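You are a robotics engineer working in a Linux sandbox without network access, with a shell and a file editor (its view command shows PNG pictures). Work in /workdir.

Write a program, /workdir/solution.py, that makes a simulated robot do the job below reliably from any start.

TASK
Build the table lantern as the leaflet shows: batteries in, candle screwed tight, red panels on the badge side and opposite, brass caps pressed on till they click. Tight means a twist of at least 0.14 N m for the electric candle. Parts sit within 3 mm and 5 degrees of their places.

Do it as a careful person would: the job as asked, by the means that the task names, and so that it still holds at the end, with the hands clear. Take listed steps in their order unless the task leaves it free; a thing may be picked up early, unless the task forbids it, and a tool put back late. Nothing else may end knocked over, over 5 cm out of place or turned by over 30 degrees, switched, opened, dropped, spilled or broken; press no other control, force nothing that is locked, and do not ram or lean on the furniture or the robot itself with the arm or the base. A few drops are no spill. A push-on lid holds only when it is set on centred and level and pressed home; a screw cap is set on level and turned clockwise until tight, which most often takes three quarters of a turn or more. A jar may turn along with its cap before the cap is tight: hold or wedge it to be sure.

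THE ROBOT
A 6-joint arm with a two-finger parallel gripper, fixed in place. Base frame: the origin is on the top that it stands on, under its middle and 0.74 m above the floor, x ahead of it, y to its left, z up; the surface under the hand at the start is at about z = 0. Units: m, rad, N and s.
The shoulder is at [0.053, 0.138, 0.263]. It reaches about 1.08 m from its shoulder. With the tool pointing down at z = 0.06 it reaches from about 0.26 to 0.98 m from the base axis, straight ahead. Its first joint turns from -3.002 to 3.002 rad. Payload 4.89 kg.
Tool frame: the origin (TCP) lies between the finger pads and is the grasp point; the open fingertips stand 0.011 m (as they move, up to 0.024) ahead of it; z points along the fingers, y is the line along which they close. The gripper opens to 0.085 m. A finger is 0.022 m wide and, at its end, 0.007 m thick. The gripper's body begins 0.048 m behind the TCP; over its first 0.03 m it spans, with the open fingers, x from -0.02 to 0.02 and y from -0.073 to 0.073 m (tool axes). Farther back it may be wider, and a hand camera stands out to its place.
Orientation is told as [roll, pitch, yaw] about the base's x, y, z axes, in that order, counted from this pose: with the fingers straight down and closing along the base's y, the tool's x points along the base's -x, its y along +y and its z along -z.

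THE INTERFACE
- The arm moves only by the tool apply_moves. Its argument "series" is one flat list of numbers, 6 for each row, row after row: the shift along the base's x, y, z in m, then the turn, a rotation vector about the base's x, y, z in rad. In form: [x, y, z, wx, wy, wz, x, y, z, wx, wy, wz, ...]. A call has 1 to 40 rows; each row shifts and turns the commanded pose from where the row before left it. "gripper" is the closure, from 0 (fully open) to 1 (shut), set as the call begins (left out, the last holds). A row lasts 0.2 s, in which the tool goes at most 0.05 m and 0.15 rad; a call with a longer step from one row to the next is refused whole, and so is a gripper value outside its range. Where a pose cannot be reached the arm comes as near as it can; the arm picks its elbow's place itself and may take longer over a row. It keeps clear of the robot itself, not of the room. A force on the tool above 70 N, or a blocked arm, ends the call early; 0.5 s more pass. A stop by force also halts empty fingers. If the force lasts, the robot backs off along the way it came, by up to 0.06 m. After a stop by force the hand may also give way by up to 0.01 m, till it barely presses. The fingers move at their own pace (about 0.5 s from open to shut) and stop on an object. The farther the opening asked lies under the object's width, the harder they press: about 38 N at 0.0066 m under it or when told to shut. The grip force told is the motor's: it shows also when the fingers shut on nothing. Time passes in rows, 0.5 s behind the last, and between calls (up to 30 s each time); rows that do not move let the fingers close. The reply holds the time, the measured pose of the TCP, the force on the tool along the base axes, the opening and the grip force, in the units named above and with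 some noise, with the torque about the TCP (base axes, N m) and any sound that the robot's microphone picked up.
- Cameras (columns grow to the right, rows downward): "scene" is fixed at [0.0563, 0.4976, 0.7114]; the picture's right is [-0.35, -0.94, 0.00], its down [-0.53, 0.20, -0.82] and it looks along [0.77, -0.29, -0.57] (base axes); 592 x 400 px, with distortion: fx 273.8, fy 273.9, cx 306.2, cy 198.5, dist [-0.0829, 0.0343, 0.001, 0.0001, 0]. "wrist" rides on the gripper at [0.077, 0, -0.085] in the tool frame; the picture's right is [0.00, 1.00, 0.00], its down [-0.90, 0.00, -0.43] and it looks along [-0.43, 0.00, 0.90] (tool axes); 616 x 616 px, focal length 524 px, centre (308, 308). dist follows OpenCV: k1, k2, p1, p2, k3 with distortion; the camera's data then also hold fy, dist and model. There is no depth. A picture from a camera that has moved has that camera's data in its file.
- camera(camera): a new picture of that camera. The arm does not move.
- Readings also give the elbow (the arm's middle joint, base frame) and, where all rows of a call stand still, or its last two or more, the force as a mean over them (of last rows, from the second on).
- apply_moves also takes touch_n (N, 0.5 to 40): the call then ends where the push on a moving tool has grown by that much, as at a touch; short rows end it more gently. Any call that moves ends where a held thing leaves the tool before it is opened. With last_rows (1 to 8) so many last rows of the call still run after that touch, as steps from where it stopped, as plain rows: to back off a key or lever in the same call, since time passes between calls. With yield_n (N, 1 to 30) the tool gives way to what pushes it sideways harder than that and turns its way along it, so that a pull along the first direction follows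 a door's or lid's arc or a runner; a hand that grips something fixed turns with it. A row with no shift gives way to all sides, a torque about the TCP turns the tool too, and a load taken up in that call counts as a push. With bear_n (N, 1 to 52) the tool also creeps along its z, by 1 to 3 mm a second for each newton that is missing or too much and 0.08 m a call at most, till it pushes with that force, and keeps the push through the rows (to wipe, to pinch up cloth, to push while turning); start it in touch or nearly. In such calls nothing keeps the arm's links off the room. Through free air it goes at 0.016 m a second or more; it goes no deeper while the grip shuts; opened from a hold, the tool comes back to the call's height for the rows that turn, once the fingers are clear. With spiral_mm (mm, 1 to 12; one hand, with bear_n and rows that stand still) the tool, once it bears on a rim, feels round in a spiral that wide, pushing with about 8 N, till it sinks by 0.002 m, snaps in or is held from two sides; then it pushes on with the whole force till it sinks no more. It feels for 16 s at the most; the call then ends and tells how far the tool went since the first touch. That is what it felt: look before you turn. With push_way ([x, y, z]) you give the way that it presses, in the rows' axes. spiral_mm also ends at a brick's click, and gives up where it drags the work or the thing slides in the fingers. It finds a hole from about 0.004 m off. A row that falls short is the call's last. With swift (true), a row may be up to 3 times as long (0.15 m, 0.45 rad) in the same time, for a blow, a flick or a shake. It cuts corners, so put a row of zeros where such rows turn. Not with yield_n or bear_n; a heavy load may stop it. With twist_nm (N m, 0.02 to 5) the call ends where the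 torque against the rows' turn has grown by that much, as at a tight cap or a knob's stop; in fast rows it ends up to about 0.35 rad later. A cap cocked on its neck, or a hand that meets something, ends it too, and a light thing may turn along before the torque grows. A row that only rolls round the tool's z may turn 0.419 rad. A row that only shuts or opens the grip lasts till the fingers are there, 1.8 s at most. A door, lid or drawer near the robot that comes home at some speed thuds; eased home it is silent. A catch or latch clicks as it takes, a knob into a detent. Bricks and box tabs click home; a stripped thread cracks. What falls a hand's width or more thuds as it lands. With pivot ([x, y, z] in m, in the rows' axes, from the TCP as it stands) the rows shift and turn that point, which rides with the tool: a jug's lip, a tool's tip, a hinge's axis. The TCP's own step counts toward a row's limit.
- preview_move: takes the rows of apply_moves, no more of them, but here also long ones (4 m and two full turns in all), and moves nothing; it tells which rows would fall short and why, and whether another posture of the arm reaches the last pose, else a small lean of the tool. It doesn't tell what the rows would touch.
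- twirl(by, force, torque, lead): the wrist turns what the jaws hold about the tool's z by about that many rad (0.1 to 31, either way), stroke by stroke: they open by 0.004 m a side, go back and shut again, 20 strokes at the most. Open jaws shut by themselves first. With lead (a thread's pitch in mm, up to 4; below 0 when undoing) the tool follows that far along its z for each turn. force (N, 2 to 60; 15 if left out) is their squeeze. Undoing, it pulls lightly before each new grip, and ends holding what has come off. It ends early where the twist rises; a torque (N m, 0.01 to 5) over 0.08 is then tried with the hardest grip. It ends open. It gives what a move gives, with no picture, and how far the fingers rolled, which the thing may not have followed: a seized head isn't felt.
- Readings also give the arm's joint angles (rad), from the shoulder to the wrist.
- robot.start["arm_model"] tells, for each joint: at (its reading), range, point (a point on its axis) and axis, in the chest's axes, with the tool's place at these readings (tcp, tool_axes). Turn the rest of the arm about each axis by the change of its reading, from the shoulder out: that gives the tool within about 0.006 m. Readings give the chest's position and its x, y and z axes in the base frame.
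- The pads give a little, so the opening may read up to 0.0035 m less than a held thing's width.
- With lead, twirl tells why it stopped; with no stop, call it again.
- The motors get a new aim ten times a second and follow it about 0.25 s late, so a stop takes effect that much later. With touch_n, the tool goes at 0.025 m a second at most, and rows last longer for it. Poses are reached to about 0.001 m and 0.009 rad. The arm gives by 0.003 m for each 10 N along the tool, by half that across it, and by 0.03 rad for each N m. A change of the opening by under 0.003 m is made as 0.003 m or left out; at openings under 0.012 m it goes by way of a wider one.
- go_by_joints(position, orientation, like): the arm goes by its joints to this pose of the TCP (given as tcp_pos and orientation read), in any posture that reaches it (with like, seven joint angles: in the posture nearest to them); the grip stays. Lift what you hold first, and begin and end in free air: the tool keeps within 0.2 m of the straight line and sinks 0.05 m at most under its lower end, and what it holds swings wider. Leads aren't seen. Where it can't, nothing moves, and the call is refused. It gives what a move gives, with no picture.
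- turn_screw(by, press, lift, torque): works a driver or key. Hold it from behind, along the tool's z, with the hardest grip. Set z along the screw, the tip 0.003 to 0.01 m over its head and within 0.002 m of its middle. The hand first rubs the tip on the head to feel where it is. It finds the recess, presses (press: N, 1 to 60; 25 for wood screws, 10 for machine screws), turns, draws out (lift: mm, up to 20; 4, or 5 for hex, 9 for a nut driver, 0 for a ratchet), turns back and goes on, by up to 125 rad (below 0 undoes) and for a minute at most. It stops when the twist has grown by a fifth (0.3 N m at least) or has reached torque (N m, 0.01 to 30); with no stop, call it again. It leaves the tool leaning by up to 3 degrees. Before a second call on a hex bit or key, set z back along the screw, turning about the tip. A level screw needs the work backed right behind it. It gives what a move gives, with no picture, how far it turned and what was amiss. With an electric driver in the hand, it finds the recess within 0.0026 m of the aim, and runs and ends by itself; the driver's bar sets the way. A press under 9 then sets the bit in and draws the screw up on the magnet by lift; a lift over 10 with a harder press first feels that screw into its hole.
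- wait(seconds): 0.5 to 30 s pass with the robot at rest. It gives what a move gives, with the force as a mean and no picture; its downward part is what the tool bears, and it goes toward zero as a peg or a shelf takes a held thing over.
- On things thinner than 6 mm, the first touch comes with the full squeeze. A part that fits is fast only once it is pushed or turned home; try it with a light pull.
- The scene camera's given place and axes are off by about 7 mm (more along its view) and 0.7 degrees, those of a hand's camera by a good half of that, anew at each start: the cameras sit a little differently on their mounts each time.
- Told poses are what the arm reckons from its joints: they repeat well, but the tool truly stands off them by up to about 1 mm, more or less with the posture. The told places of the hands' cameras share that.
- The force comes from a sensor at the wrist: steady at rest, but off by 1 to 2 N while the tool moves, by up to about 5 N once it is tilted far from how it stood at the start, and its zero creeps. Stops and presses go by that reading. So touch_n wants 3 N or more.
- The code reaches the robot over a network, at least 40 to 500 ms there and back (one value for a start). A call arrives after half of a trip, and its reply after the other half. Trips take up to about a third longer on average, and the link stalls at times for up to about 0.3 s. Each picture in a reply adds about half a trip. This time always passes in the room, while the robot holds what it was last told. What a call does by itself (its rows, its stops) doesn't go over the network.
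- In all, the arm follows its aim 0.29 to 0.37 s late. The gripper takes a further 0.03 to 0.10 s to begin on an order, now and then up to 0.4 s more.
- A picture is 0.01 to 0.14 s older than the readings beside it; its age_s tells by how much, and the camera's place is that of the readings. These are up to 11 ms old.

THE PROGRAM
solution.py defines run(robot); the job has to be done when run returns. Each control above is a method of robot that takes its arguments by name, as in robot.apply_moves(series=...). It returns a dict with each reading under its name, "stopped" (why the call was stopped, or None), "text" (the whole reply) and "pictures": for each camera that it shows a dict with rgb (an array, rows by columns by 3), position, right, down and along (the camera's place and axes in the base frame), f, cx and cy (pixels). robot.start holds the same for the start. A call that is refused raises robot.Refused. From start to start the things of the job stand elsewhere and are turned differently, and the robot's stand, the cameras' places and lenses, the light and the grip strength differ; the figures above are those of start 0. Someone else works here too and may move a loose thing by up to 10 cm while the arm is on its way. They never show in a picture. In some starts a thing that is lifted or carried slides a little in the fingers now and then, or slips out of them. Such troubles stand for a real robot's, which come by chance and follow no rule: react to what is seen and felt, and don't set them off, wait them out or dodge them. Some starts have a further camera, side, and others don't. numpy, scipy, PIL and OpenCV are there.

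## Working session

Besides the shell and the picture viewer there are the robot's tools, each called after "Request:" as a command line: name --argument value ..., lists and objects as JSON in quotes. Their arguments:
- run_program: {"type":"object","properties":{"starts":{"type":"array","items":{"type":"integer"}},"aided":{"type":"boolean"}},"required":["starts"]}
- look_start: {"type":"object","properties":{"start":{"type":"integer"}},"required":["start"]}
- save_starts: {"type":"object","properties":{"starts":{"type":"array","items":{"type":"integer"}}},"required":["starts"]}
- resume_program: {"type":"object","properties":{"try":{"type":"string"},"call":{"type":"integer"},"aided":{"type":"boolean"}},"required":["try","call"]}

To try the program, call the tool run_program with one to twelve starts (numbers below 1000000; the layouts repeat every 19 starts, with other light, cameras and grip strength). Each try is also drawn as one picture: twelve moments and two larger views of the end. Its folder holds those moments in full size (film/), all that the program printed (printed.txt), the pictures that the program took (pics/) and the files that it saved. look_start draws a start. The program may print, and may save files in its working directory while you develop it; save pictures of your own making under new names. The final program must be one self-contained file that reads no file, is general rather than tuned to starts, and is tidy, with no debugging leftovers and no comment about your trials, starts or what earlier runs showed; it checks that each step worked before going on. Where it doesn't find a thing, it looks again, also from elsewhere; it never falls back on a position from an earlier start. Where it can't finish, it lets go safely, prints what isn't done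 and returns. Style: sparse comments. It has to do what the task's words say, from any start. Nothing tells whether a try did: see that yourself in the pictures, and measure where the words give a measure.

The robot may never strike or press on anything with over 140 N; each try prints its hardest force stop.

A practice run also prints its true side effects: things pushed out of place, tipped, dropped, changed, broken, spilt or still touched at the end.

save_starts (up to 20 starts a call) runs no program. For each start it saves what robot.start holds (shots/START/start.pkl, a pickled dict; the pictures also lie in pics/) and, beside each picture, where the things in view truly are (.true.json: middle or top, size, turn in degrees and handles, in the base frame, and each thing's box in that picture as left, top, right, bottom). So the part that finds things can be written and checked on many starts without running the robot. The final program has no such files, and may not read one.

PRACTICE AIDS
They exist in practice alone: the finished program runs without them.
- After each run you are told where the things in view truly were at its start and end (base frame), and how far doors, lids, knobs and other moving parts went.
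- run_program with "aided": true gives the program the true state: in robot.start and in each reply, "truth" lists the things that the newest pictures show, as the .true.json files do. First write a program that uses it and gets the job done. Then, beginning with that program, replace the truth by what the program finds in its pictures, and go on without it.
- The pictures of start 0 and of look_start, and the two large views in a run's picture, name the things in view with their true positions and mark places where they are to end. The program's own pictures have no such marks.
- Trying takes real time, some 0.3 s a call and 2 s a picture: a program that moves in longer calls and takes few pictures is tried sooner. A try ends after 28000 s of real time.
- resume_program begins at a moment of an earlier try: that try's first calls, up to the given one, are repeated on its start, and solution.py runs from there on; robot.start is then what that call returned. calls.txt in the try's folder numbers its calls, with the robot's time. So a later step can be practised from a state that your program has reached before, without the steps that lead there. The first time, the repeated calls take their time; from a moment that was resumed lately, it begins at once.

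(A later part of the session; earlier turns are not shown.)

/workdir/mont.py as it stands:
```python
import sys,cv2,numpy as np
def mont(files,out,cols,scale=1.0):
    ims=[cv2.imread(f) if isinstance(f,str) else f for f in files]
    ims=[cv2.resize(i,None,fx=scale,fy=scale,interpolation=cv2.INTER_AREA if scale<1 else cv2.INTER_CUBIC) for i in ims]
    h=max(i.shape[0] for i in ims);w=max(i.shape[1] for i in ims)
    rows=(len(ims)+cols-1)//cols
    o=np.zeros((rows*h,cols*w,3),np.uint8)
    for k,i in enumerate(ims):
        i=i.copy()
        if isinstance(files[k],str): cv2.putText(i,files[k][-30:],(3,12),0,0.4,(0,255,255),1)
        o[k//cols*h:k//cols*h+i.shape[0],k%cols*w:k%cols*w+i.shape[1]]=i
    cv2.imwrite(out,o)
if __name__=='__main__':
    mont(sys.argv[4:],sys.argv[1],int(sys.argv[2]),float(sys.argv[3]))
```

```bash
cd /workdir && ls && cat build.py dev.py && wc -l src/* && cat src/a_geom.py src/b_parts.py
```

```text
base0.py
build.py
cal1.npy
d1.py
d2.py
d3.py
d4.py
d5.py
d6.py
dev.py
dims.py
mont.py
pics
pk.py
runs
shots
solution.py
src
start0
t1.py
t2.py
t3.py
v
import glob,sys
s=''.join(open(f).read() for f in sorted(glob.glob('/workdir/src/[a-y]_*.py')))
for f in sys.argv[1:]: s+='\n\n'+open(f).read()
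open('/workdir/solution.py','w').write(s)
import glob,pickle,time,sys
for _f in sorted(glob.glob('/workdir/src/[a-y]_*.py')): exec(compile(open(_f).read(),_f,'exec'))
from mont import mont
np.set_printoptions(suppress=True,linewidth=160,precision=4)
def loadv(f,lens):
    d=pickle.load(open(f,'rb')); v=View(d,lens,pose(d['tcp'],d['R']),d.get('width',0.085)); v.truth=d.get('truth'); return v
def desc(T): return f'({T[0,3]*1e3:.1f},{T[1,3]*1e3:.1f},{T[2,3]*1e3:.1f}) yaw {np.degrees(heading(T[:3,0] if abs(T[2,2])>.7 else T[:3,2])):.1f} tilt {np.degrees(np.arccos(np.clip(T[2,2],-1,1))):.1f}'
def draw(v,things,sc=1,gam=0.7,others=()):
    im=cv2.resize((255*(v.rgb[...,::-1]/255)**gam).astype(np.uint8),None,fx=sc,fy=sc,interpolation=cv2.INTER_CUBIC if sc>=1 else cv2.INTER_AREA)
    for t in things:
        _,px,_=visible_edges(t.shape,t.pose,v,[o for o in list(things)+list(others) if o is not t])
        for u in np.round((px+.5)*sc-.5).astype(int): im[u[1],u[0]]=(0,255,0)
    return im
  208 src/a_geom.py
  120 src/b_parts.py
  261 src/c_vision.py
  182 src/d_scene.py
  771 total
"""Builds the table lantern, finding every part with the wrist camera."""
import functools
import itertools

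import cv2
import numpy as np
from scipy import fft
from scipy.spatial.transform import Rotation

PI = np.pi
MM = 1e-3
EX, EY, EZ = np.eye(3)
DOWN = np.diag([-1.0, 1.0, -1.0])


# ---------------------------------------------------------------- poses

def rot(vector):
    return cv2.Rodrigues(np.asarray(vector, float))[0]


def rotvec(matrix):
    return Rotation.from_matrix(matrix).as_rotvec()


def pose(position=(0, 0, 0), axes=None):
    T = np.eye(4)
    T[:3, 3] = position
    if axes is not None:
        T[:3, :3] = axes
    return T


def turned(axis, angle):
    return pose(axes=rot(axis * angle))


def level(x, y, z, yaw=0.0):
    return pose((x, y, z), rot(EZ * yaw))


def shifted(T, by):
    return pose(T[:3, 3] + by, T[:3, :3])


def inverse(T):
    return pose(-T[:3, :3].T @ T[:3, 3], T[:3, :3].T)


def carry(T, points):
    return np.asarray(points) @ T[:3, :3].T + T[:3, 3]


def unit(v):
    return v / np.maximum(np.linalg.norm(v, axis=-1, keepdims=True), 1e-12)


def heading(v):
    return np.arctan2(v[1], v[0])


def wrap(angle, period=2 * PI):
    return (angle + period / 2) % period - period / 2


def apart(A, B):
    """Distance and angle between two poses."""
    cosine = (np.sum(A[:3, :3] * B[:3, :3]) - 1) / 2
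    return np.linalg.norm(A[:3, 3] - B[:3, 3]), np.arccos(np.clip(cosine, -1, 1))


def between(A, B, steps):
    turn = rotvec(B[:3, :3] @ A[:3, :3].T)
    return [pose(A[:3, 3] + (B[:3, 3] - A[:3, 3]) * t, rot(turn * t) @ A[:3, :3])
            for t in np.arange(1, steps + 1) / steps]


# ---------------------------------------------------------------- shapes

class Shape:
    """Visible edges and solid bodies of a thing. Built in mm, kept in m."""

    def __init__(self, spacing=4.0, berth=0.0):
        self.spacing = spacing
        self.berth = berth * MM
        self.edges = np.zeros((0, 4, 3))
        self.rings = np.zeros((0, 3))
        self.boxes = []
        self.drums = []

    def _add(self, points, tangents, face, other):
        rows = np.stack(np.broadcast_arrays(points * MM, tangents, face, other), axis=1)
        self.edges = np.concatenate([self.edges, rows])

    def _marks(self, length, least=2):
        n = max(least, int(length / self.spacing + 0.37))
        return (np.arange(n) + 0.75) / (n + 0.5)

    def line(self, a, b, face, other=None):
        a, b = np.array(a, float), np.array(b, float)
        t = self._marks(np.linalg.norm(b - a))[:, None]
        self._add(a + (b - a) * t, unit(b - a), face, face if other is None else other)
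        return self

    def patch(self, centre, u, v):
        """A rectangle with half sides u and v, seen from the side of u x v."""
        c, u, v = (np.array(a, float) for a in (centre, u, v))
        corners = [c - u - v, c + u - v, c + u + v, c - u + v]
        for k in range(4):
            self.line(corners[k - 1], corners[k], unit(np.cross(u, v)))
        return self

    def circle(self, centre, radius, face=1, rim=False):
        n = max(14, int(2 * PI * radius / self.spacing))
        a = np.arange(n) * 2 * PI / n
        out = np.c_[np.cos(a), np.sin(a), 0 * a]
        self._add(centre + radius * out, np.cross(EZ, out), EZ * face, out if rim else EZ * face)
        return self

    def solid(self, low, high):
        self.boxes.append((np.array(low) * MM, np.array(high) * MM))
        return self

    def block(self, low, high, foot=True):
        ends = np.array([low, high], float)
        for k, s, t in itertools.product(range(3), (0, 1), (0, 1)):
            i, j = (k + 1) % 3, (k + 2) % 3
            a, b = ends.copy()
            a[i] = b[i] = ends[s, i]
            a[j] = b[j] = ends[t, j]
            if foot or b[2] > low[2]:
                self.line(a, b, np.eye(3)[i] * (2 * s - 1), np.eye(3)[j] * (2 * t - 1))
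        return self.solid(low, high)

    def lathe(self, profile):
        """The outline of a body turned about z, from (z, radius) pairs."""
        for (z0, r0), (z1, r1) in zip(profile, profile[1:]):
            t = self._marks(np.hypot(z1 - z0, r1 - r0), 1)
            rows = np.c_[(z0 + (z1 - z0) * t) * MM, (r0 + (r1 - r0) * t) * MM, 0 * t + (r1 - r0) / (z1 - z0)]
            self.rings = np.concatenate([self.rings, rows])
        return self

    def drum(self, z0, z1, radius):
        self.drums.append((z0 * MM, z1 * MM, radius * MM))
        return self

    def outline(self, eye):
        """Edge points, their tangents and whether they face the eye."""
        points, tangents = self.edges[:, 0], self.edges[:, 1]
        sight = unit(eye - points)
        a, b = (np.sum(sight * self.edges[:, k], axis=1) for k in (2, 3))
        parts = [(points, tangents, np.maximum(a, b) > 0.06)]
        z, r, slope = self.rings.T
        cosine = (r + slope * (eye[2] - z)) / max(np.hypot(eye[0], eye[1]), 1e-6)
        for side in (-1, 1):
            angle = heading(eye) + side * np.arccos(np.clip(cosine, -1, 1))
            rim = np.c_[r * np.cos(angle), r * np.sin(angle), z]
            normal = np.c_[np.cos(angle), np.sin(angle), -slope]
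            parts.append((rim, unit(np.cross(eye - rim, normal)), np.abs(cosine) < 0.98))
        return [np.concatenate(p) for p in zip(*parts)]

    def hides(self, eye, points, grow):
        """Which points lie behind the bodies, each grown by that much."""
        ray = points - eye
        ray = np.where(np.abs(ray) < 1e-9, 1e-9, ray)
        hidden = np.zeros(len(points), bool)
        for low, high in self.boxes:
            a, b = (low - grow - eye) / ray, (high + grow - eye) / ray
            enter, leave = np.minimum(a, b).max(1), np.maximum(a, b).min(1)
            hidden |= (enter < leave) & (enter < 1) & (leave > 0)
        for z0, z1, radius in self.drums:
            a, b = (z0 - grow - eye[2]) / ray[:, 2], (z1 + grow - eye[2]) / ray[:, 2]
            square = np.sum(ray[:, :2] ** 2, axis=1)
            middle = -(ray[:, :2] @ eye[:2]) / square
            half = np.sqrt(np.maximum(middle ** 2 - (eye[:2] @ eye[:2] - (radius + grow) ** 2) / square, 0))
            enter = np.maximum(np.minimum(a, b), middle - half)
            leave = np.minimum(np.maximum(a, b), middle + half)
            hidden |= (enter < leave) & (enter < 1) & (leave > 0)
        return hidden

    def distance(self, points):
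        """Signed distance of points from the bodies."""
        gaps = [np.maximum(low - points, points - high) for low, high in self.boxes]
        for z0, z1, radius in self.drums:
            gaps.append(np.c_[np.hypot(points[:, 0], points[:, 1]) - radius,
                              np.maximum(z0 - points[:, 2], points[:, 2] - z1)])
        each = [np.linalg.norm(np.maximum(g, 0), axis=1) + np.minimum(g.max(1), 0) for g in gaps]
        return np.min(each, axis=0) - self.berth

    def bounds(self):
        ends = [e for box in self.boxes for e in box]
        ends += [e for z0, z1, r in self.drums for e in ((-r, -r, z0), (r, r, z1))]
        return np.min(ends, axis=0), np.max(ends, axis=0)

    def radius(self):
        return np.linalg.norm(self.bounds[1] - self.bounds[0]) / 2

    def cloud(self):
        """Points spread over the bodies."""
        points = []
        for low, high in self.boxes:
            points += itertools.product(*[np.linspace(a, b, 2 + int((b - a) / 0.025)) for a, b in zip(low, high)])
        for z0, z1, r in self.drums:
            points += [(r * np.cos(a), r * np.sin(a), z) for a in np.arange(8) * PI / 4 for z in np.linspace(z0, z1, 3)]
        return np.array(points)


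CORNERS = ((-1, -1), (1, -1), (1, 1), (-1, 1))


def base_shape():
    s = Shape(3.5).patch((0, 0, 35), 75 * EX, 75 * EY).solid((-75, -75, 0), (75, 75, 35))
    s.solid((-78, -78, 0), (78, 78, 10)).circle((0, 0, 55), 19.65).drum(35, 55, 19.5)
    for a, b in CORNERS:
        s.patch((58 * a, 58 * b, 35), 6.05 * EX, 6.05 * EY)
    for a in (-1, 1):
        s.patch((8.35 * a, 0, 55), 7.27 * EX, 7.27 * EY)
    return s


def frame_shape():
    s = Shape().block((-47.3, -6, 39), (47.3, 6, 50.4)).patch((0, 0, 12), 73 * EX, 73 * EY)
    s.solid((-47, -6, 0), (47, 6, 12))
    for a in (-1, 1):
        s.patch((0, 26.5 * a, 12), 47 * EX, 20.5 * EY).solid((42 * a - 5, -6, 12), (42 * a + 5, 6, 40))
        s.solid((60 * a - 13, -73, 0), (60 * a + 13, 73, 12)).solid((-73, 60 * a - 13, 0), (73, 60 * a + 13, 12))
    for a, b in CORNERS:
        s.circle((58 * a, 58 * b, 12), 4.5)
    return s


def post_shape():
    """The grooves open toward +x and +y."""
    s = Shape(2.5).lathe([(171, 3.9), (191.8, 3.9), (194, 1.9)]).circle((0, 0, 194), 1.9)
    s.drum(171, 191.8, 3.9).drum(171, 194, 1.9).block((-5.8, -5.8, 0), (5.8, 5.8, 21))
    g = 2.75
    section = [(-9, -9), (9, -9), (9, -g), (4, -g), (4, g), (9, g), (9, 9), (g, 9), (g, 4), (-g, 4), (-g, 9), (-9, 9)]
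    for k, corner in enumerate(section):
        s.line((*section[k - 1], 171), (*corner, 171), EZ)
    s.spacing = 7
    for a, b in CORNERS:
        s.line((9 * a, 9 * b, 21), (9 * a, 9 * b, 171), a * EX, b * EY)
    for a in (-g, g):
        s.line((9, a, 21), (9, a, 171), EX).line((a, 9, 21), (a, 9, 171), EY)
    return s.solid((-9, -9, 21), (9, 9, 171))


def candle_shape():
    s = Shape(3).lathe([(0, 24), (68.5, 24)]).lathe([(70, 3), (78, 5.6), (94.5, 0.7)])
    s.circle((0, 0, 0), 24, -1, True).circle((0, 0, 0), 20, -1).circle((0, 0, 70), 23, 1, True)
    return s.drum(0, 68.5, 24).drum(0, 70, 22.5).drum(70, 86, 3).drum(70, 95, 0.6)


def cap_shape():
    dome = [(12.2 + 8.9 * np.sin(a), 8.9 * np.cos(a)) for a in np.linspace(0, 1.55, 12)]
    s = Shape(1.5).lathe([(0, 8.9)] + dome).circle((0, 0, 0), 8.9, -1, True).circle((0, 0, 0), 4, -1)
    return s.drum(0, 13, 8.9).drum(0, 18, 6.5).drum(0, 20.7, 2.5)


def battery_shape():
    s = Shape(2).lathe([(0, 7.05), (49, 7.05)]).circle((0, 0, 0), 7, -1, True).circle((0, 0, 49.3), 7, 1, True)
    return s.drum(0, 49.3, 7).drum(0, 50.5, 2.7)


def leaflet_shape():
    """The sheet leans back from its lower edge on the x axis toward +y."""
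    low, high = np.array([0, 0, 5]), np.array([0, 149, 264])
    s = Shape(8, berth=12).patch((low + high) / 2, 210 * EX, (high - low) / 2)
    s.line(high - 210 * EX, high + 210 * EX, EZ)
    for t in np.arange(1, 11) / 10:
        s.solid((-209, 149 * t + 1, 0), (209, 175 if t < 0.15 else 153, 4 + 259 * t))
    return s


def slab(length, width, height, spacing=4.0, foot=True):
    return Shape(spacing).block((-length / 2, -width / 2, 0), (length / 2, width / 2, height), foot)


SHAPES = {
    "base": base_shape(), "frame": frame_shape(), "post": post_shape(), "candle": candle_shape(),
    "cap": cap_shape(), "battery": battery_shape(), "leaflet": leaflet_shape(),
    "panel": slab(107, 5.2, 112), "strip": slab(107, 5.2, 37, 3),
    "post rack": slab(210, 40, 26, 5, False), "panel rack": slab(210, 128, 18, 5, False),
    "strip rack": slab(210, 128, 14, 5, False), "holder": slab(80, 32, 16, 4, False),
}


class Thing:
    def __init__(self, kind, place, colour=None):
        self.kind, self.shape, self.pose, self.colour = kind, SHAPES[kind], place, colour
        self.rack = None
        self.seat = None

    @property
    def centre(self):
        return carry(self.pose, np.mean(self.shape.bounds, axis=0))

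    @property
    def upright(self):
        return self.pose[2, 2] > 0.9


def fingertip(width):
    """How far the fingertips stand ahead of the TCP at this opening."""
    return np.sqrt(0.057 ** 2 - (width / 2 - 0.0061) ** 2) - 0.0327


@functools.cache
def hand_shape(width):
    """What the fingers hide from the camera at an opening given in mm."""
    s, tip = Shape(), fingertip(width * MM) / MM
    for side in (-1, 1):
        for x, inner, outer, back, front in ((11, 0, 7, 38, 0), (12, 3, 14, 45, 7), (19, -2, 32, 90, 40)):
            y = sorted((side * (width / 2 + inner), side * (width / 2 + outer)))
            s.solid((-x, y[0], tip - back), (x, y[1], tip - front))
    return s


def pad_edges():
    s = Shape(1.5)
    for a in (-1, 1):
        for x, y in ((-9.9, 42.04), (12.1, 43.3), (12.1, 48.3)):
            s.line((x, a * y, -21), (x, a * y, 5), -EZ)
        s.line((-6, a * 42.5, 11), (8, a * 42.5, 11), -EZ)
    return s
```

```bash
cd /workdir && cat src/c_vision.py src/d_scene.py
```

```text
# ---------------------------------------------------------------- vision

class Lens:
    """How the wrist camera truly sits, relative to its told place, and its colour cast."""

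    def __init__(self):
        self.error = np.eye(4)
        self.cast = np.zeros(3, np.float32)


def told_pose(picture):
    u, _, v = np.linalg.svd(np.c_[picture["right"], picture["down"], picture["along"]])
    return pose(picture["position"], u @ v)


def gradients(image):
    return [cv2.Sobel(image, cv2.CV_32F, *order, scale=1 / 8) for order in ((1, 0), (0, 1))]


def edge_field(image, blur, floor):
    """Edge directions as doubled angles, with a length near 1 on any clear edge."""
    gx, gy = gradients(cv2.GaussianBlur(np.log(image + np.float32(15)), (0, 0), blur))
    xx, yy, xy = (gx * gx).sum(2), (gy * gy).sum(2), (gx * gy).sum(2)
    return np.dstack([xx - yy, 2 * xy]) / (xx + yy + floor ** 2)[..., None]


def sample(image, pixels):
    grid = np.asarray(pixels, np.float32)
    flat = grid.reshape(grid.shape[0], -1, 2)
    found = cv2.remap(image, flat, None, cv2.INTER_LINEAR, borderMode=cv2.BORDER_REPLICATE)
    return found.reshape(grid.shape[:-1] + image.shape[2:])


class View:
    def __init__(self, picture, lens, tool, width):
        self.rgb = np.ascontiguousarray(picture["rgb"], np.uint8)
        self.told, self.lens, self.tool = told_pose(picture), lens, tool
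        self.hand = hand_shape(round(width / MM))
        self.focal = picture["f"]
        self.middle = np.array([picture["cx"], picture["cy"]]) - 0.5
        self.size = np.array(self.rgb.shape[1::-1])

    @property
    def pose(self):
        return self.told @ self.lens.error

    def smooth(self):
        return cv2.GaussianBlur(self.rgb.astype(np.float32), (0, 0), 0.7)

    def slopes(self):
        return gradients(self.smooth)

    def field(self):
        return edge_field(self.rgb, 1.5, 0.04)

    def logs(self):
        return np.log(cv2.GaussianBlur(self.smooth, (0, 0), 0.8) + 6)

    @property
    def tints(self):
        """Log colours with the table's own colour taken out."""
        return self.logs - self.lens.cast

    def project(self, points):
        local = carry(inverse(self.pose), points)
        return local[..., :2] / np.maximum(local[..., 2:], 1e-3) * self.focal + self.middle

    def hit(self, pixel, z):
        T = self.pose
        ray = T[:3, :3] @ np.r_[(pixel - self.middle) / self.focal, 1]
        return T[:3, 3] + ray * (z - T[2, 3]) / min(ray[2], -1e-3)

    def sees(self, points, things=()):
        eye, pixels = self.pose[:3, 3], self.project(points)
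        seen = np.all((pixels > 3) & (pixels < self.size - 4), axis=1)
        if seen.any():
            back, rest = inverse(self.tool), points[seen]
            seen[seen] = ~self.hand.hides(carry(back, eye), carry(back, rest), 0.0012) & ~covered(eye, rest, things)
        return seen


def covered(eye, points, things):
    hidden = np.zeros(len(points), bool)
    middle = points.mean(0)
    sight, spread = middle - eye, np.linalg.norm(points - middle, axis=1).max()
    for thing in things:
        off = thing.centre - eye
        if np.linalg.norm(off - sight * np.clip(off @ sight / (sight @ sight), 0, 1)) < spread + thing.shape.radius:
            back = inverse(thing.pose)
            hidden |= thing.shape.hides(carry(back, eye), carry(back, points), 0.001)
    return hidden


def visible_edges(shape, T, view, things):
    """Edge points in the room, their pixels and their normals in the picture."""
    eye = carry(inverse(T), view.pose[:3, 3])
    points, tangents, facing = shape.outline(eye)
    keep = facing & ~shape.hides(eye, points, -0.0003)
    points, tangents = carry(T, points[keep]), tangents[keep] @ T[:3, :3].T
    keep = view.sees(points, things)
    points, tangents = points[keep], tangents[keep]
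    pixels = view.project(points)
    along = unit(view.project(points + 1e-4 * tangents) - pixels)
    return points, pixels, along[:, ::-1] * (1, -1)


def likeness(shape, T, views, things, shifts):
    """A quick, tolerant measure of how well the pictures show the shape at each shift."""
    total, count = np.zeros(len(shifts)), 10
    for view in views:
        points, _, n = visible_edges(shape, T, view, things)
        if len(points):
            field = sample(view.field, view.project(points + shifts[:, None]))
            total += np.sum(field * np.c_[n[:, 0] ** 2 - n[:, 1] ** 2, 2 * n[:, 0] * n[:, 1]], axis=(1, 2))
            count += len(points)
    return total / count


def likeliest(shape, poses, views, things, span=0.0, step=0.002, axes=(EX, EY)):
    """The poses, each shifted to suit the pictures, the best first."""
    marks = np.arange(-round(span / step), round(span / step) + 1) * step
    shifts = np.array(list(itertools.product(marks, repeat=len(axes)))) @ np.array(axes)
    scores = [likeness(shape, T, views, things, shifts) for T in poses]
    return [shifted(poses[k], shifts[scores[k].argmax()]) for k in np.argsort([-s.max() for s in scores])]


def tint_at(points, views, things):
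    """The tints of all these points, from every view that shows them."""
    return np.concatenate([sample(v.tints, v.project(points))[v.sees(points, things)] for v in views])


def nearby_edges(view, pixels, normals, reach):
    """Offsets and weights of the picture's edges along each normal."""
    steps = np.arange(-reach - 1, reach + 2)
    line = pixels[:, None] + normals[:, None] * steps[:, None]
    gx, gy = (sample(g, line) for g in view.slopes)
    nx, ny = normals[:, 0, None, None], normals[:, 1, None, None]
    across, along = np.linalg.norm(gx * nx + gy * ny, axis=2), np.linalg.norm(gx * ny - gy * nx, axis=2)
    a, b, c = across[:, :-2], across[:, 1:-1], across[:, 2:]
    contrast = b / (sample(view.smooth, line)[:, 1:-1].mean(2) + 30)
    peak = (b >= a) & (b > c) & (b > 1.6 * along[:, 1:-1]) & (contrast > 0.025)
    offsets = steps[1:-1] + np.where(peak, 0.5 * (a - c) / np.minimum(a - 2 * b + c, -1e-6), 0)
    return offsets, peak * contrast ** 2 / (contrast ** 2 + 0.06 ** 2)


class Fit:
    def __init__(self, place, score, count):
        self.pose, self.score, self.count = place, score, count


def fit(shape, T, views, spread, things=(), pivot=None, reach=0.004, lens=None):
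    """Moves the shape until its edges lie on the pictures' edges.

    spread is the expected error along and about the axes of the pivot pose.
    With a lens, the camera's mounting error is solved for as well.
    """
    if pivot is None:
        pivot = pose(carry(T, np.mean(shape.bounds, axis=0)))
    spread = np.r_[spread, [0.005] * 3 + [0.01] * 3] if lens else np.array(spread, float)
    moved = np.zeros(len(spread))
    for share in (1, 0.6, 0.35, 0.2, 0, 0):
        rows, offsets, weights, scales = [], [], [], []
        for view in views:
            points, pixels, normals = visible_edges(shape, T, view, things)
            if not len(points):
                continue
            C = view.pose
            local = carry(inverse(C), points)
            pull = np.c_[normals, -np.sum(normals * local[:, :2], axis=1) / local[:, 2]] * view.focal / local[:, 2:]
            pull = pull @ C[:3, :3].T
            frames = [(pivot, 1), (C, -1)] if lens else [(pivot, 1)]
            rows.append(np.hstack([s * np.c_[pull @ F[:3, :3], np.cross(points - F[:3, 3], pull) @ F[:3, :3]]
                                   for F, s in frames]) * spread)
            span = int(np.clip(share * reach * view.focal / np.median(local[:, 2]), 2, 30))
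            for found, store in zip(nearby_edges(view, pixels, normals, span), (offsets, weights)):
                store.append(np.pad(found, ((0, 0), (0, 61 - found.shape[1]))))
            scales.append(np.full(len(points), span))
        if sum(map(len, rows)) < 8:
            return Fit(T, 0.0, 0)
        J, offsets, weights, scales = map(np.concatenate, (rows, offsets, weights, scales))
        best = np.argsort(-weights, axis=1)[:, :5]
        offsets, weights = (np.take_along_axis(a, best, 1) for a in (offsets, weights))
        step, index = np.zeros(len(spread)), np.arange(len(J))
        for narrowing in (0.7, 0.6, 0.5, 0.4, 0.35, 0.35):
            width = scales * narrowing
            belief = weights * np.exp(-0.5 * ((offsets - (J @ step)[:, None]) / width[:, None]) ** 2)
            chosen = belief.argmax(1)
            w = belief[index, chosen] / (1 + width)
            step = np.linalg.solve((J.T * w) @ J + np.eye(len(step)), (J.T * w) @ offsets[index, chosen] - moved)
        moved += step
        step = step * spread
        after = pivot @ pose(step[:3], rot(step[3:6]))
        T, pivot = after @ inverse(pivot) @ T, after
        if lens:
            lens.error = lens.error @ pose(step[6:9], rot(step[9:]))
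    return Fit(T, float(np.mean(np.max(weights * np.exp(-0.5 * (offsets / 1.1) ** 2), axis=1))), len(J))


ON_TABLE = (0.01, 0.01, 0, 0, 0, 0.2)


class Plan:
    """The edges of several views, laid onto level planes."""
    CELL = 0.002

    def __init__(self, views, low, high):
        self.views, self.low = views, np.array(low)
        self.size = [fft.next_fast_len(int(n), True) for n in (np.array(high) - low)[::-1] / self.CELL]
        self.layers = {}

    def layer(self, z):
        key = round(z / MM)
        if key not in self.layers:
            total, count = 0, 0.5
            for view in self.views:
                C = inverse(view.pose)
                K = np.array([[view.focal, 0, view.middle[0]], [0, view.focal, view.middle[1]], [0, 0, 1]])
                H = K @ np.c_[C[:3, :2] * self.CELL, carry(C, (*self.low, z))]
                flat = cv2.warpPerspective(view.smooth, H, self.size[::-1], borderMode=cv2.BORDER_REPLICATE,
                                           flags=cv2.INTER_LINEAR | cv2.WARP_INVERSE_MAP)
                y, x = np.mgrid[2:self.size[0]:4, 2:self.size[1]:4]
                spots = np.c_[self.low + np.c_[x.ravel(), y.ravel()] * self.CELL, np.full(x.size, z)]
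                seen = cv2.erode(view.sees(spots).reshape(x.shape).astype(np.float32), None)
                seen = cv2.resize(seen, self.size[::-1])[..., None]
                total, count = total + seen * edge_field(flat, 0.9, 0.06), count + seen
            self.layers[key] = fft.rfft2(total / count, axes=(0, 1))
        return self.layers[key]

    def matches(self, shape, rest, turn, count):
        """The likeliest places of a shape that rests in this way, turned by up to that much."""
        points, tangents, facing = shape.outline(carry(inverse(rest), 9 * EZ))
        points, tangents = carry(rest, points), tangents @ rest[:3, :3].T
        keep = facing & (np.abs(tangents[:, 2]) < 0.1)
        points, angles = points[keep], np.arctan2(tangents[keep, 1], tangents[keep, 0]) + PI / 2
        heights = np.round(points[:, 2], 3)
        levels = [z for z in np.unique(heights) if np.mean(heights == z) > 0.15]
        best, best_yaw = np.full(self.size, -9.0), np.zeros(self.size)
        for yaw in np.arange(0, turn, max(0.005 / shape.radius, 0.035)):
            cells = np.round(points @ rot(EZ * yaw).T / self.CELL).astype(int)
            votes = np.c_[np.cos(2 * (angles + yaw)), np.sin(2 * (angles + yaw))]
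            spectrum = 0
            for z in levels:
                pattern, at = np.zeros((*self.size, 2), np.float32), heights == z
                np.add.at(pattern, (-cells[at, 1] % self.size[0], -cells[at, 0] % self.size[1]), votes[at])
                product = fft.rfft2(pattern, axes=(0, 1)) * self.layer(z)
                spectrum = spectrum + product[..., 0] + product[..., 1]
            score = fft.irfft2(spectrum, self.size) / len(points)
            best_yaw[score > best] = yaw
            best = np.maximum(best, score)
        found = []
        for _ in range(count):
            y, x = np.unravel_index(best.argmax(), best.shape)
            found.append(level(*(self.low + np.array([x, y]) * self.CELL), 0, best_yaw[y, x]) @ rest)
            cv2.circle(best, (int(x), int(y)), int(0.25 * shape.radius / self.CELL), -9.0, -1)
        return found


# ---------------------------------------------------------------- finding things

# kind of rack: what it holds and how high that stands off the table
RACKS = {"post rack": ("post", 0.005), "panel rack": ("panel", 0.004), "strip rack": ("strip", 0.004)}
RACK_SLOTS = (np.arange(4) - 1.5) * 0.055
RACK_LEAN = 0.048


def brassy(t):
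    return t[..., 1] - t[..., 2] > 0.75


def green(t):
    return (t[..., 1] - t[..., 0] > 0.16) & (t[..., 1] - t[..., 2] > 0.03)


def creamy(t):
    return (t[..., 1] > 0.35) & (t[..., 0] - t[..., 2] > 0.08) & (t[..., 0] - t[..., 2] < 0.6)


def lying(axis, angle, height):
    return pose((0, 0, height * MM), rot(axis * angle))


# the ways in which a thing can rest on the table
RESTS = {
    "base": [pose()], "frame": [pose()], "holder": [pose()], "leaflet": [pose()],
    "battery": [pose(), lying(EY, PI / 2, 7.1)],
    "candle": [pose(), lying(EY, PI / 2, 24)],
    "cap": [pose(), lying(EY, PI / 2, 9)],
    "post": [lying(EY, PI / 2, 9)],
    "strip": [lying(EX, PI / 2, 2.6)],
    "panel": [lying(EX, PI / 2, 2.6)],
}
# the colour that gives a round thing away, and how far up its axis it lies
CUES = {"battery": [(green, 0.017)], "cap": [(brassy, 0.009)], "candle": [(brassy, 0.08), (creamy, 0.035)]}


class Scene:
    def __init__(self):
        self.things = []
        self.z = 0.0

    def all(self, kind):
        return [t for t in self.things if t.kind == kind]

    def but(self, *left_out):
        return [t for t in self.things if t not in left_out]

    def find_base(self, plan):
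        shape, fits = SHAPES["base"], []
        for z in np.arange(-0.04, 0.061, 0.02):
            for T in plan.matches(shape, level(0, 0, z), PI / 2, 2):
                fits += [fit(shape, T @ turned(EZ, a), plan.views, (0.01, 0.01, 0.01, 0, 0, 0.1), reach=0.008)
                         for a in (0, PI / 2)]
        best = max(fits, key=lambda f: f.score * (f.count > 150))
        return Thing("base", best.pose) if best.score > 0.5 else None

    def rack_load(self, kind, T):
        part, foot = RACKS[kind]
        return [Thing(part, T @ level(x, 0, foot, PI / 2)) for x in RACK_SLOTS]

    def find_rack(self, kind, plan):
        """Adds the rack and the four parts in it."""
        shape, (part, foot) = SHAPES[kind], RACKS[kind]
        pattern = slab(*(shape.bounds[1] - shape.bounds[0]) / MM, 5, False)
        top = (foot + SHAPES[part].bounds[1][2]) / MM
        for x in RACK_SLOTS / MM:
            if part == "post":
                pattern.patch((x, 0, top - 23), 9 * EX, 9 * EY)
            for off in {"post": (), "panel": (-5, 5), "strip": (-2, 2)}[part]:
                pattern.line((x + off, -53, top), (x + off, 53, top), EZ)
        best, choice = 0.0, None
        for T in plan.matches(pattern, level(0, 0, self.z), PI, 6):
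            views = showing(plan.views, T[:3, 3], shape.radius)
            found = fit(shape, T, views, ON_TABLE, self.things + self.rack_load(kind, T), reach=0.008)
            rack, load = Thing(kind, found.pose), self.rack_load(kind, found.pose)
            fits = [self.fit_racked(t, views, self.things + [rack] + [o for o in load if o is not t]) for t in load]
            score = min(found.score, np.mean([f.score for f in fits]))
            if score > best and self.room_for(rack):
                best, choice = score, (rack, load, fits)
        if best > 0.33:
            rack, load, fits = choice
            for thing, found in zip(load, fits):
                thing.rack, thing.pose = thing.pose, found.pose
            self.things += [rack] + load
        return best

    @staticmethod
    def fit_racked(thing, views, others):
        slot = thing.pose if thing.rack is None else thing.rack
        if thing.kind == "post":
            T = max((slot @ turned(EZ, k * PI / 2) for k in range(4)), key=lambda T: groove_evidence(T, views, others))
            return fit(thing.shape, T, views, (0.001, 0.001, 0.0005, 0.008, 0.008, 0.02), others, T, 0.003)
        poses = [slot @ turned(EX, a) for a in np.linspace(-RACK_LEAN, RACK_LEAN, 5)]
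        T = likeliest(thing.shape, poses, views, others, 0.001, 0.001)[0]
        return fit(thing.shape, T, views, (0.002, 0.001, 0.0005, 0.02, 0.002, 0.01), others, T, 0.002)

    def room_for(self, thing):
        points = np.r_[carry(thing.pose, thing.shape.cloud), [thing.centre]]
        return all(o.shape.distance(carry(inverse(o.pose), points)).min() + o.shape.berth > -0.004
                   and np.linalg.norm(o.centre - thing.centre) > 0.01 for o in self.but(thing))

    def find_flat(self, kind, plan):
        """Places where the pictures show a flat-sided thing of this kind, the best first."""
        shape, fits = SHAPES[kind], []
        for rest in RESTS[kind]:
            turn = 2 * PI if kind in ("leaflet", "post") else PI
            for T in plan.matches(shape, level(0, 0, self.z) @ rest, turn, 12 if kind == "leaflet" else 5):
                views = showing(plan.views, T[:3, 3], shape.radius)
                found = fit(shape, T, views, ON_TABLE, self.things, reach=0.02 if kind == "leaflet" else 0.005)
                if found.count > 40 and (kind != "leaflet" or is_paper(found.pose, views)):
                    fits.append(found)
        return sorted(fits, key=lambda f: -f.score)

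    def find_round(self, kind, views):
        """Places where the pictures show a round thing of this kind, the best first."""
        shape, fits, tried = SHAPES[kind], [], []
        for (cue, along), view in itertools.product(CUES[kind], views):
            _, _, stats, middles = cv2.connectedComponentsWithStats(cue(view.tints).astype(np.uint8))
            for area, pixel in zip(stats[1:, cv2.CC_STAT_AREA], middles[1:]):
                for rest in RESTS[kind] if area > 12 else ():
                    anchor = carry(rest, along * EZ)
                    spot = view.hit(pixel, self.z + anchor[2])
                    size = np.sqrt(area) * np.linalg.norm(spot - view.pose[:3, 3]) / view.focal
                    if not (0.035 < size < 0.075 if cue is creamy else 0.004 < size < 0.03):
                        continue
                    if np.hypot(*spot[:2]) > 1.1 or not view.sees(spot[None], self.things)[0]:
                        continue
                    if any(r is rest and np.linalg.norm(spot - s) < 0.005 for r, s in tried):
                        continue
                    tried.append((rest, spot))
                    near = showing(views, spot, 0)[:4]
                    yaws = [0] if rest[2, 2] > 0.9 else np.arange(0, 2 * PI, min(PI / 8, 0.012 / shape.radius))
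                    poses = [level(*spot, yaw) @ pose(-anchor) @ rest for yaw in yaws]
                    for T in likeliest(shape, poses, near, self.things, 0.006, 0.0015)[:3]:
                        fits.append(fit(shape, T, near, ON_TABLE, self.things, reach=0.1 * shape.radius))
        return sorted((f for f in fits if f.count > 25), key=lambda f: -f.score)

    def add_found(self, kind, fits, wanted):
        added = []
        for found in fits:
            thing = Thing(kind, found.pose)
            if found.score > 0.5 and len(self.all(kind)) < wanted and self.room_for(thing):
                self.things.append(thing)
                added.append(thing)
        return added


def showing(views, point, radius):
    """The views that have this ball in their field, the nearest first."""
    def depth(view):
        return np.linalg.norm(point - view.pose[:3, 3])

    def inside(view):
        if not radius:
            return view.sees(point[None])[0]
        return np.all(np.abs(view.project(point) - view.middle) < view.size / 2 + radius * view.focal / depth(view))
    return sorted(filter(inside, views), key=depth)


def is_paper(T, views):
    across, up = np.meshgrid(np.linspace(-0.2, 0.2, 12), np.linspace(0.03, 0.97, 8))
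    t = tint_at(carry(T, np.c_[across.ravel(), 0.149 * up.ravel(), 0.005 + 0.259 * up.ravel()]), views, ())
    return len(t) > 30 and np.mean((t[:, 1] > -0.25) & (t[:, 0] - t[:, 2] > 0.12)) > 0.6


def groove_evidence(T, views, things):
    """Positive where a post's dark grooves show on the faces that this pose gives them."""
    total = 0.0
    heights = np.linspace(0.04, 0.165, 16)[:, None] * EZ
    for view, (face, sign) in itertools.product(views, ((EX, 1), (EY, 1), (-EX, -1), (-EY, -1))):
        if unit(carry(inverse(T), view.pose[:3, 3]) - 0.12 * EZ) @ face < 0.2:
            continue
        lanes = [carry(T, heights + 0.009 * face + off * np.cross(EZ, face)) for off in (-0.006, 0, 0.006)]
        seen = view.sees(lanes[0], things) & view.sees(lanes[2], things)
        if seen.sum() > 3:
            left, middle, right = (sample(view.logs, view.project(lane[seen]))[:, 0] for lane in lanes)
            total += sign * seen.mean() * (np.clip(np.median(np.minimum(left, right) - middle), 0, 0.5) - 0.2)
    return total
```

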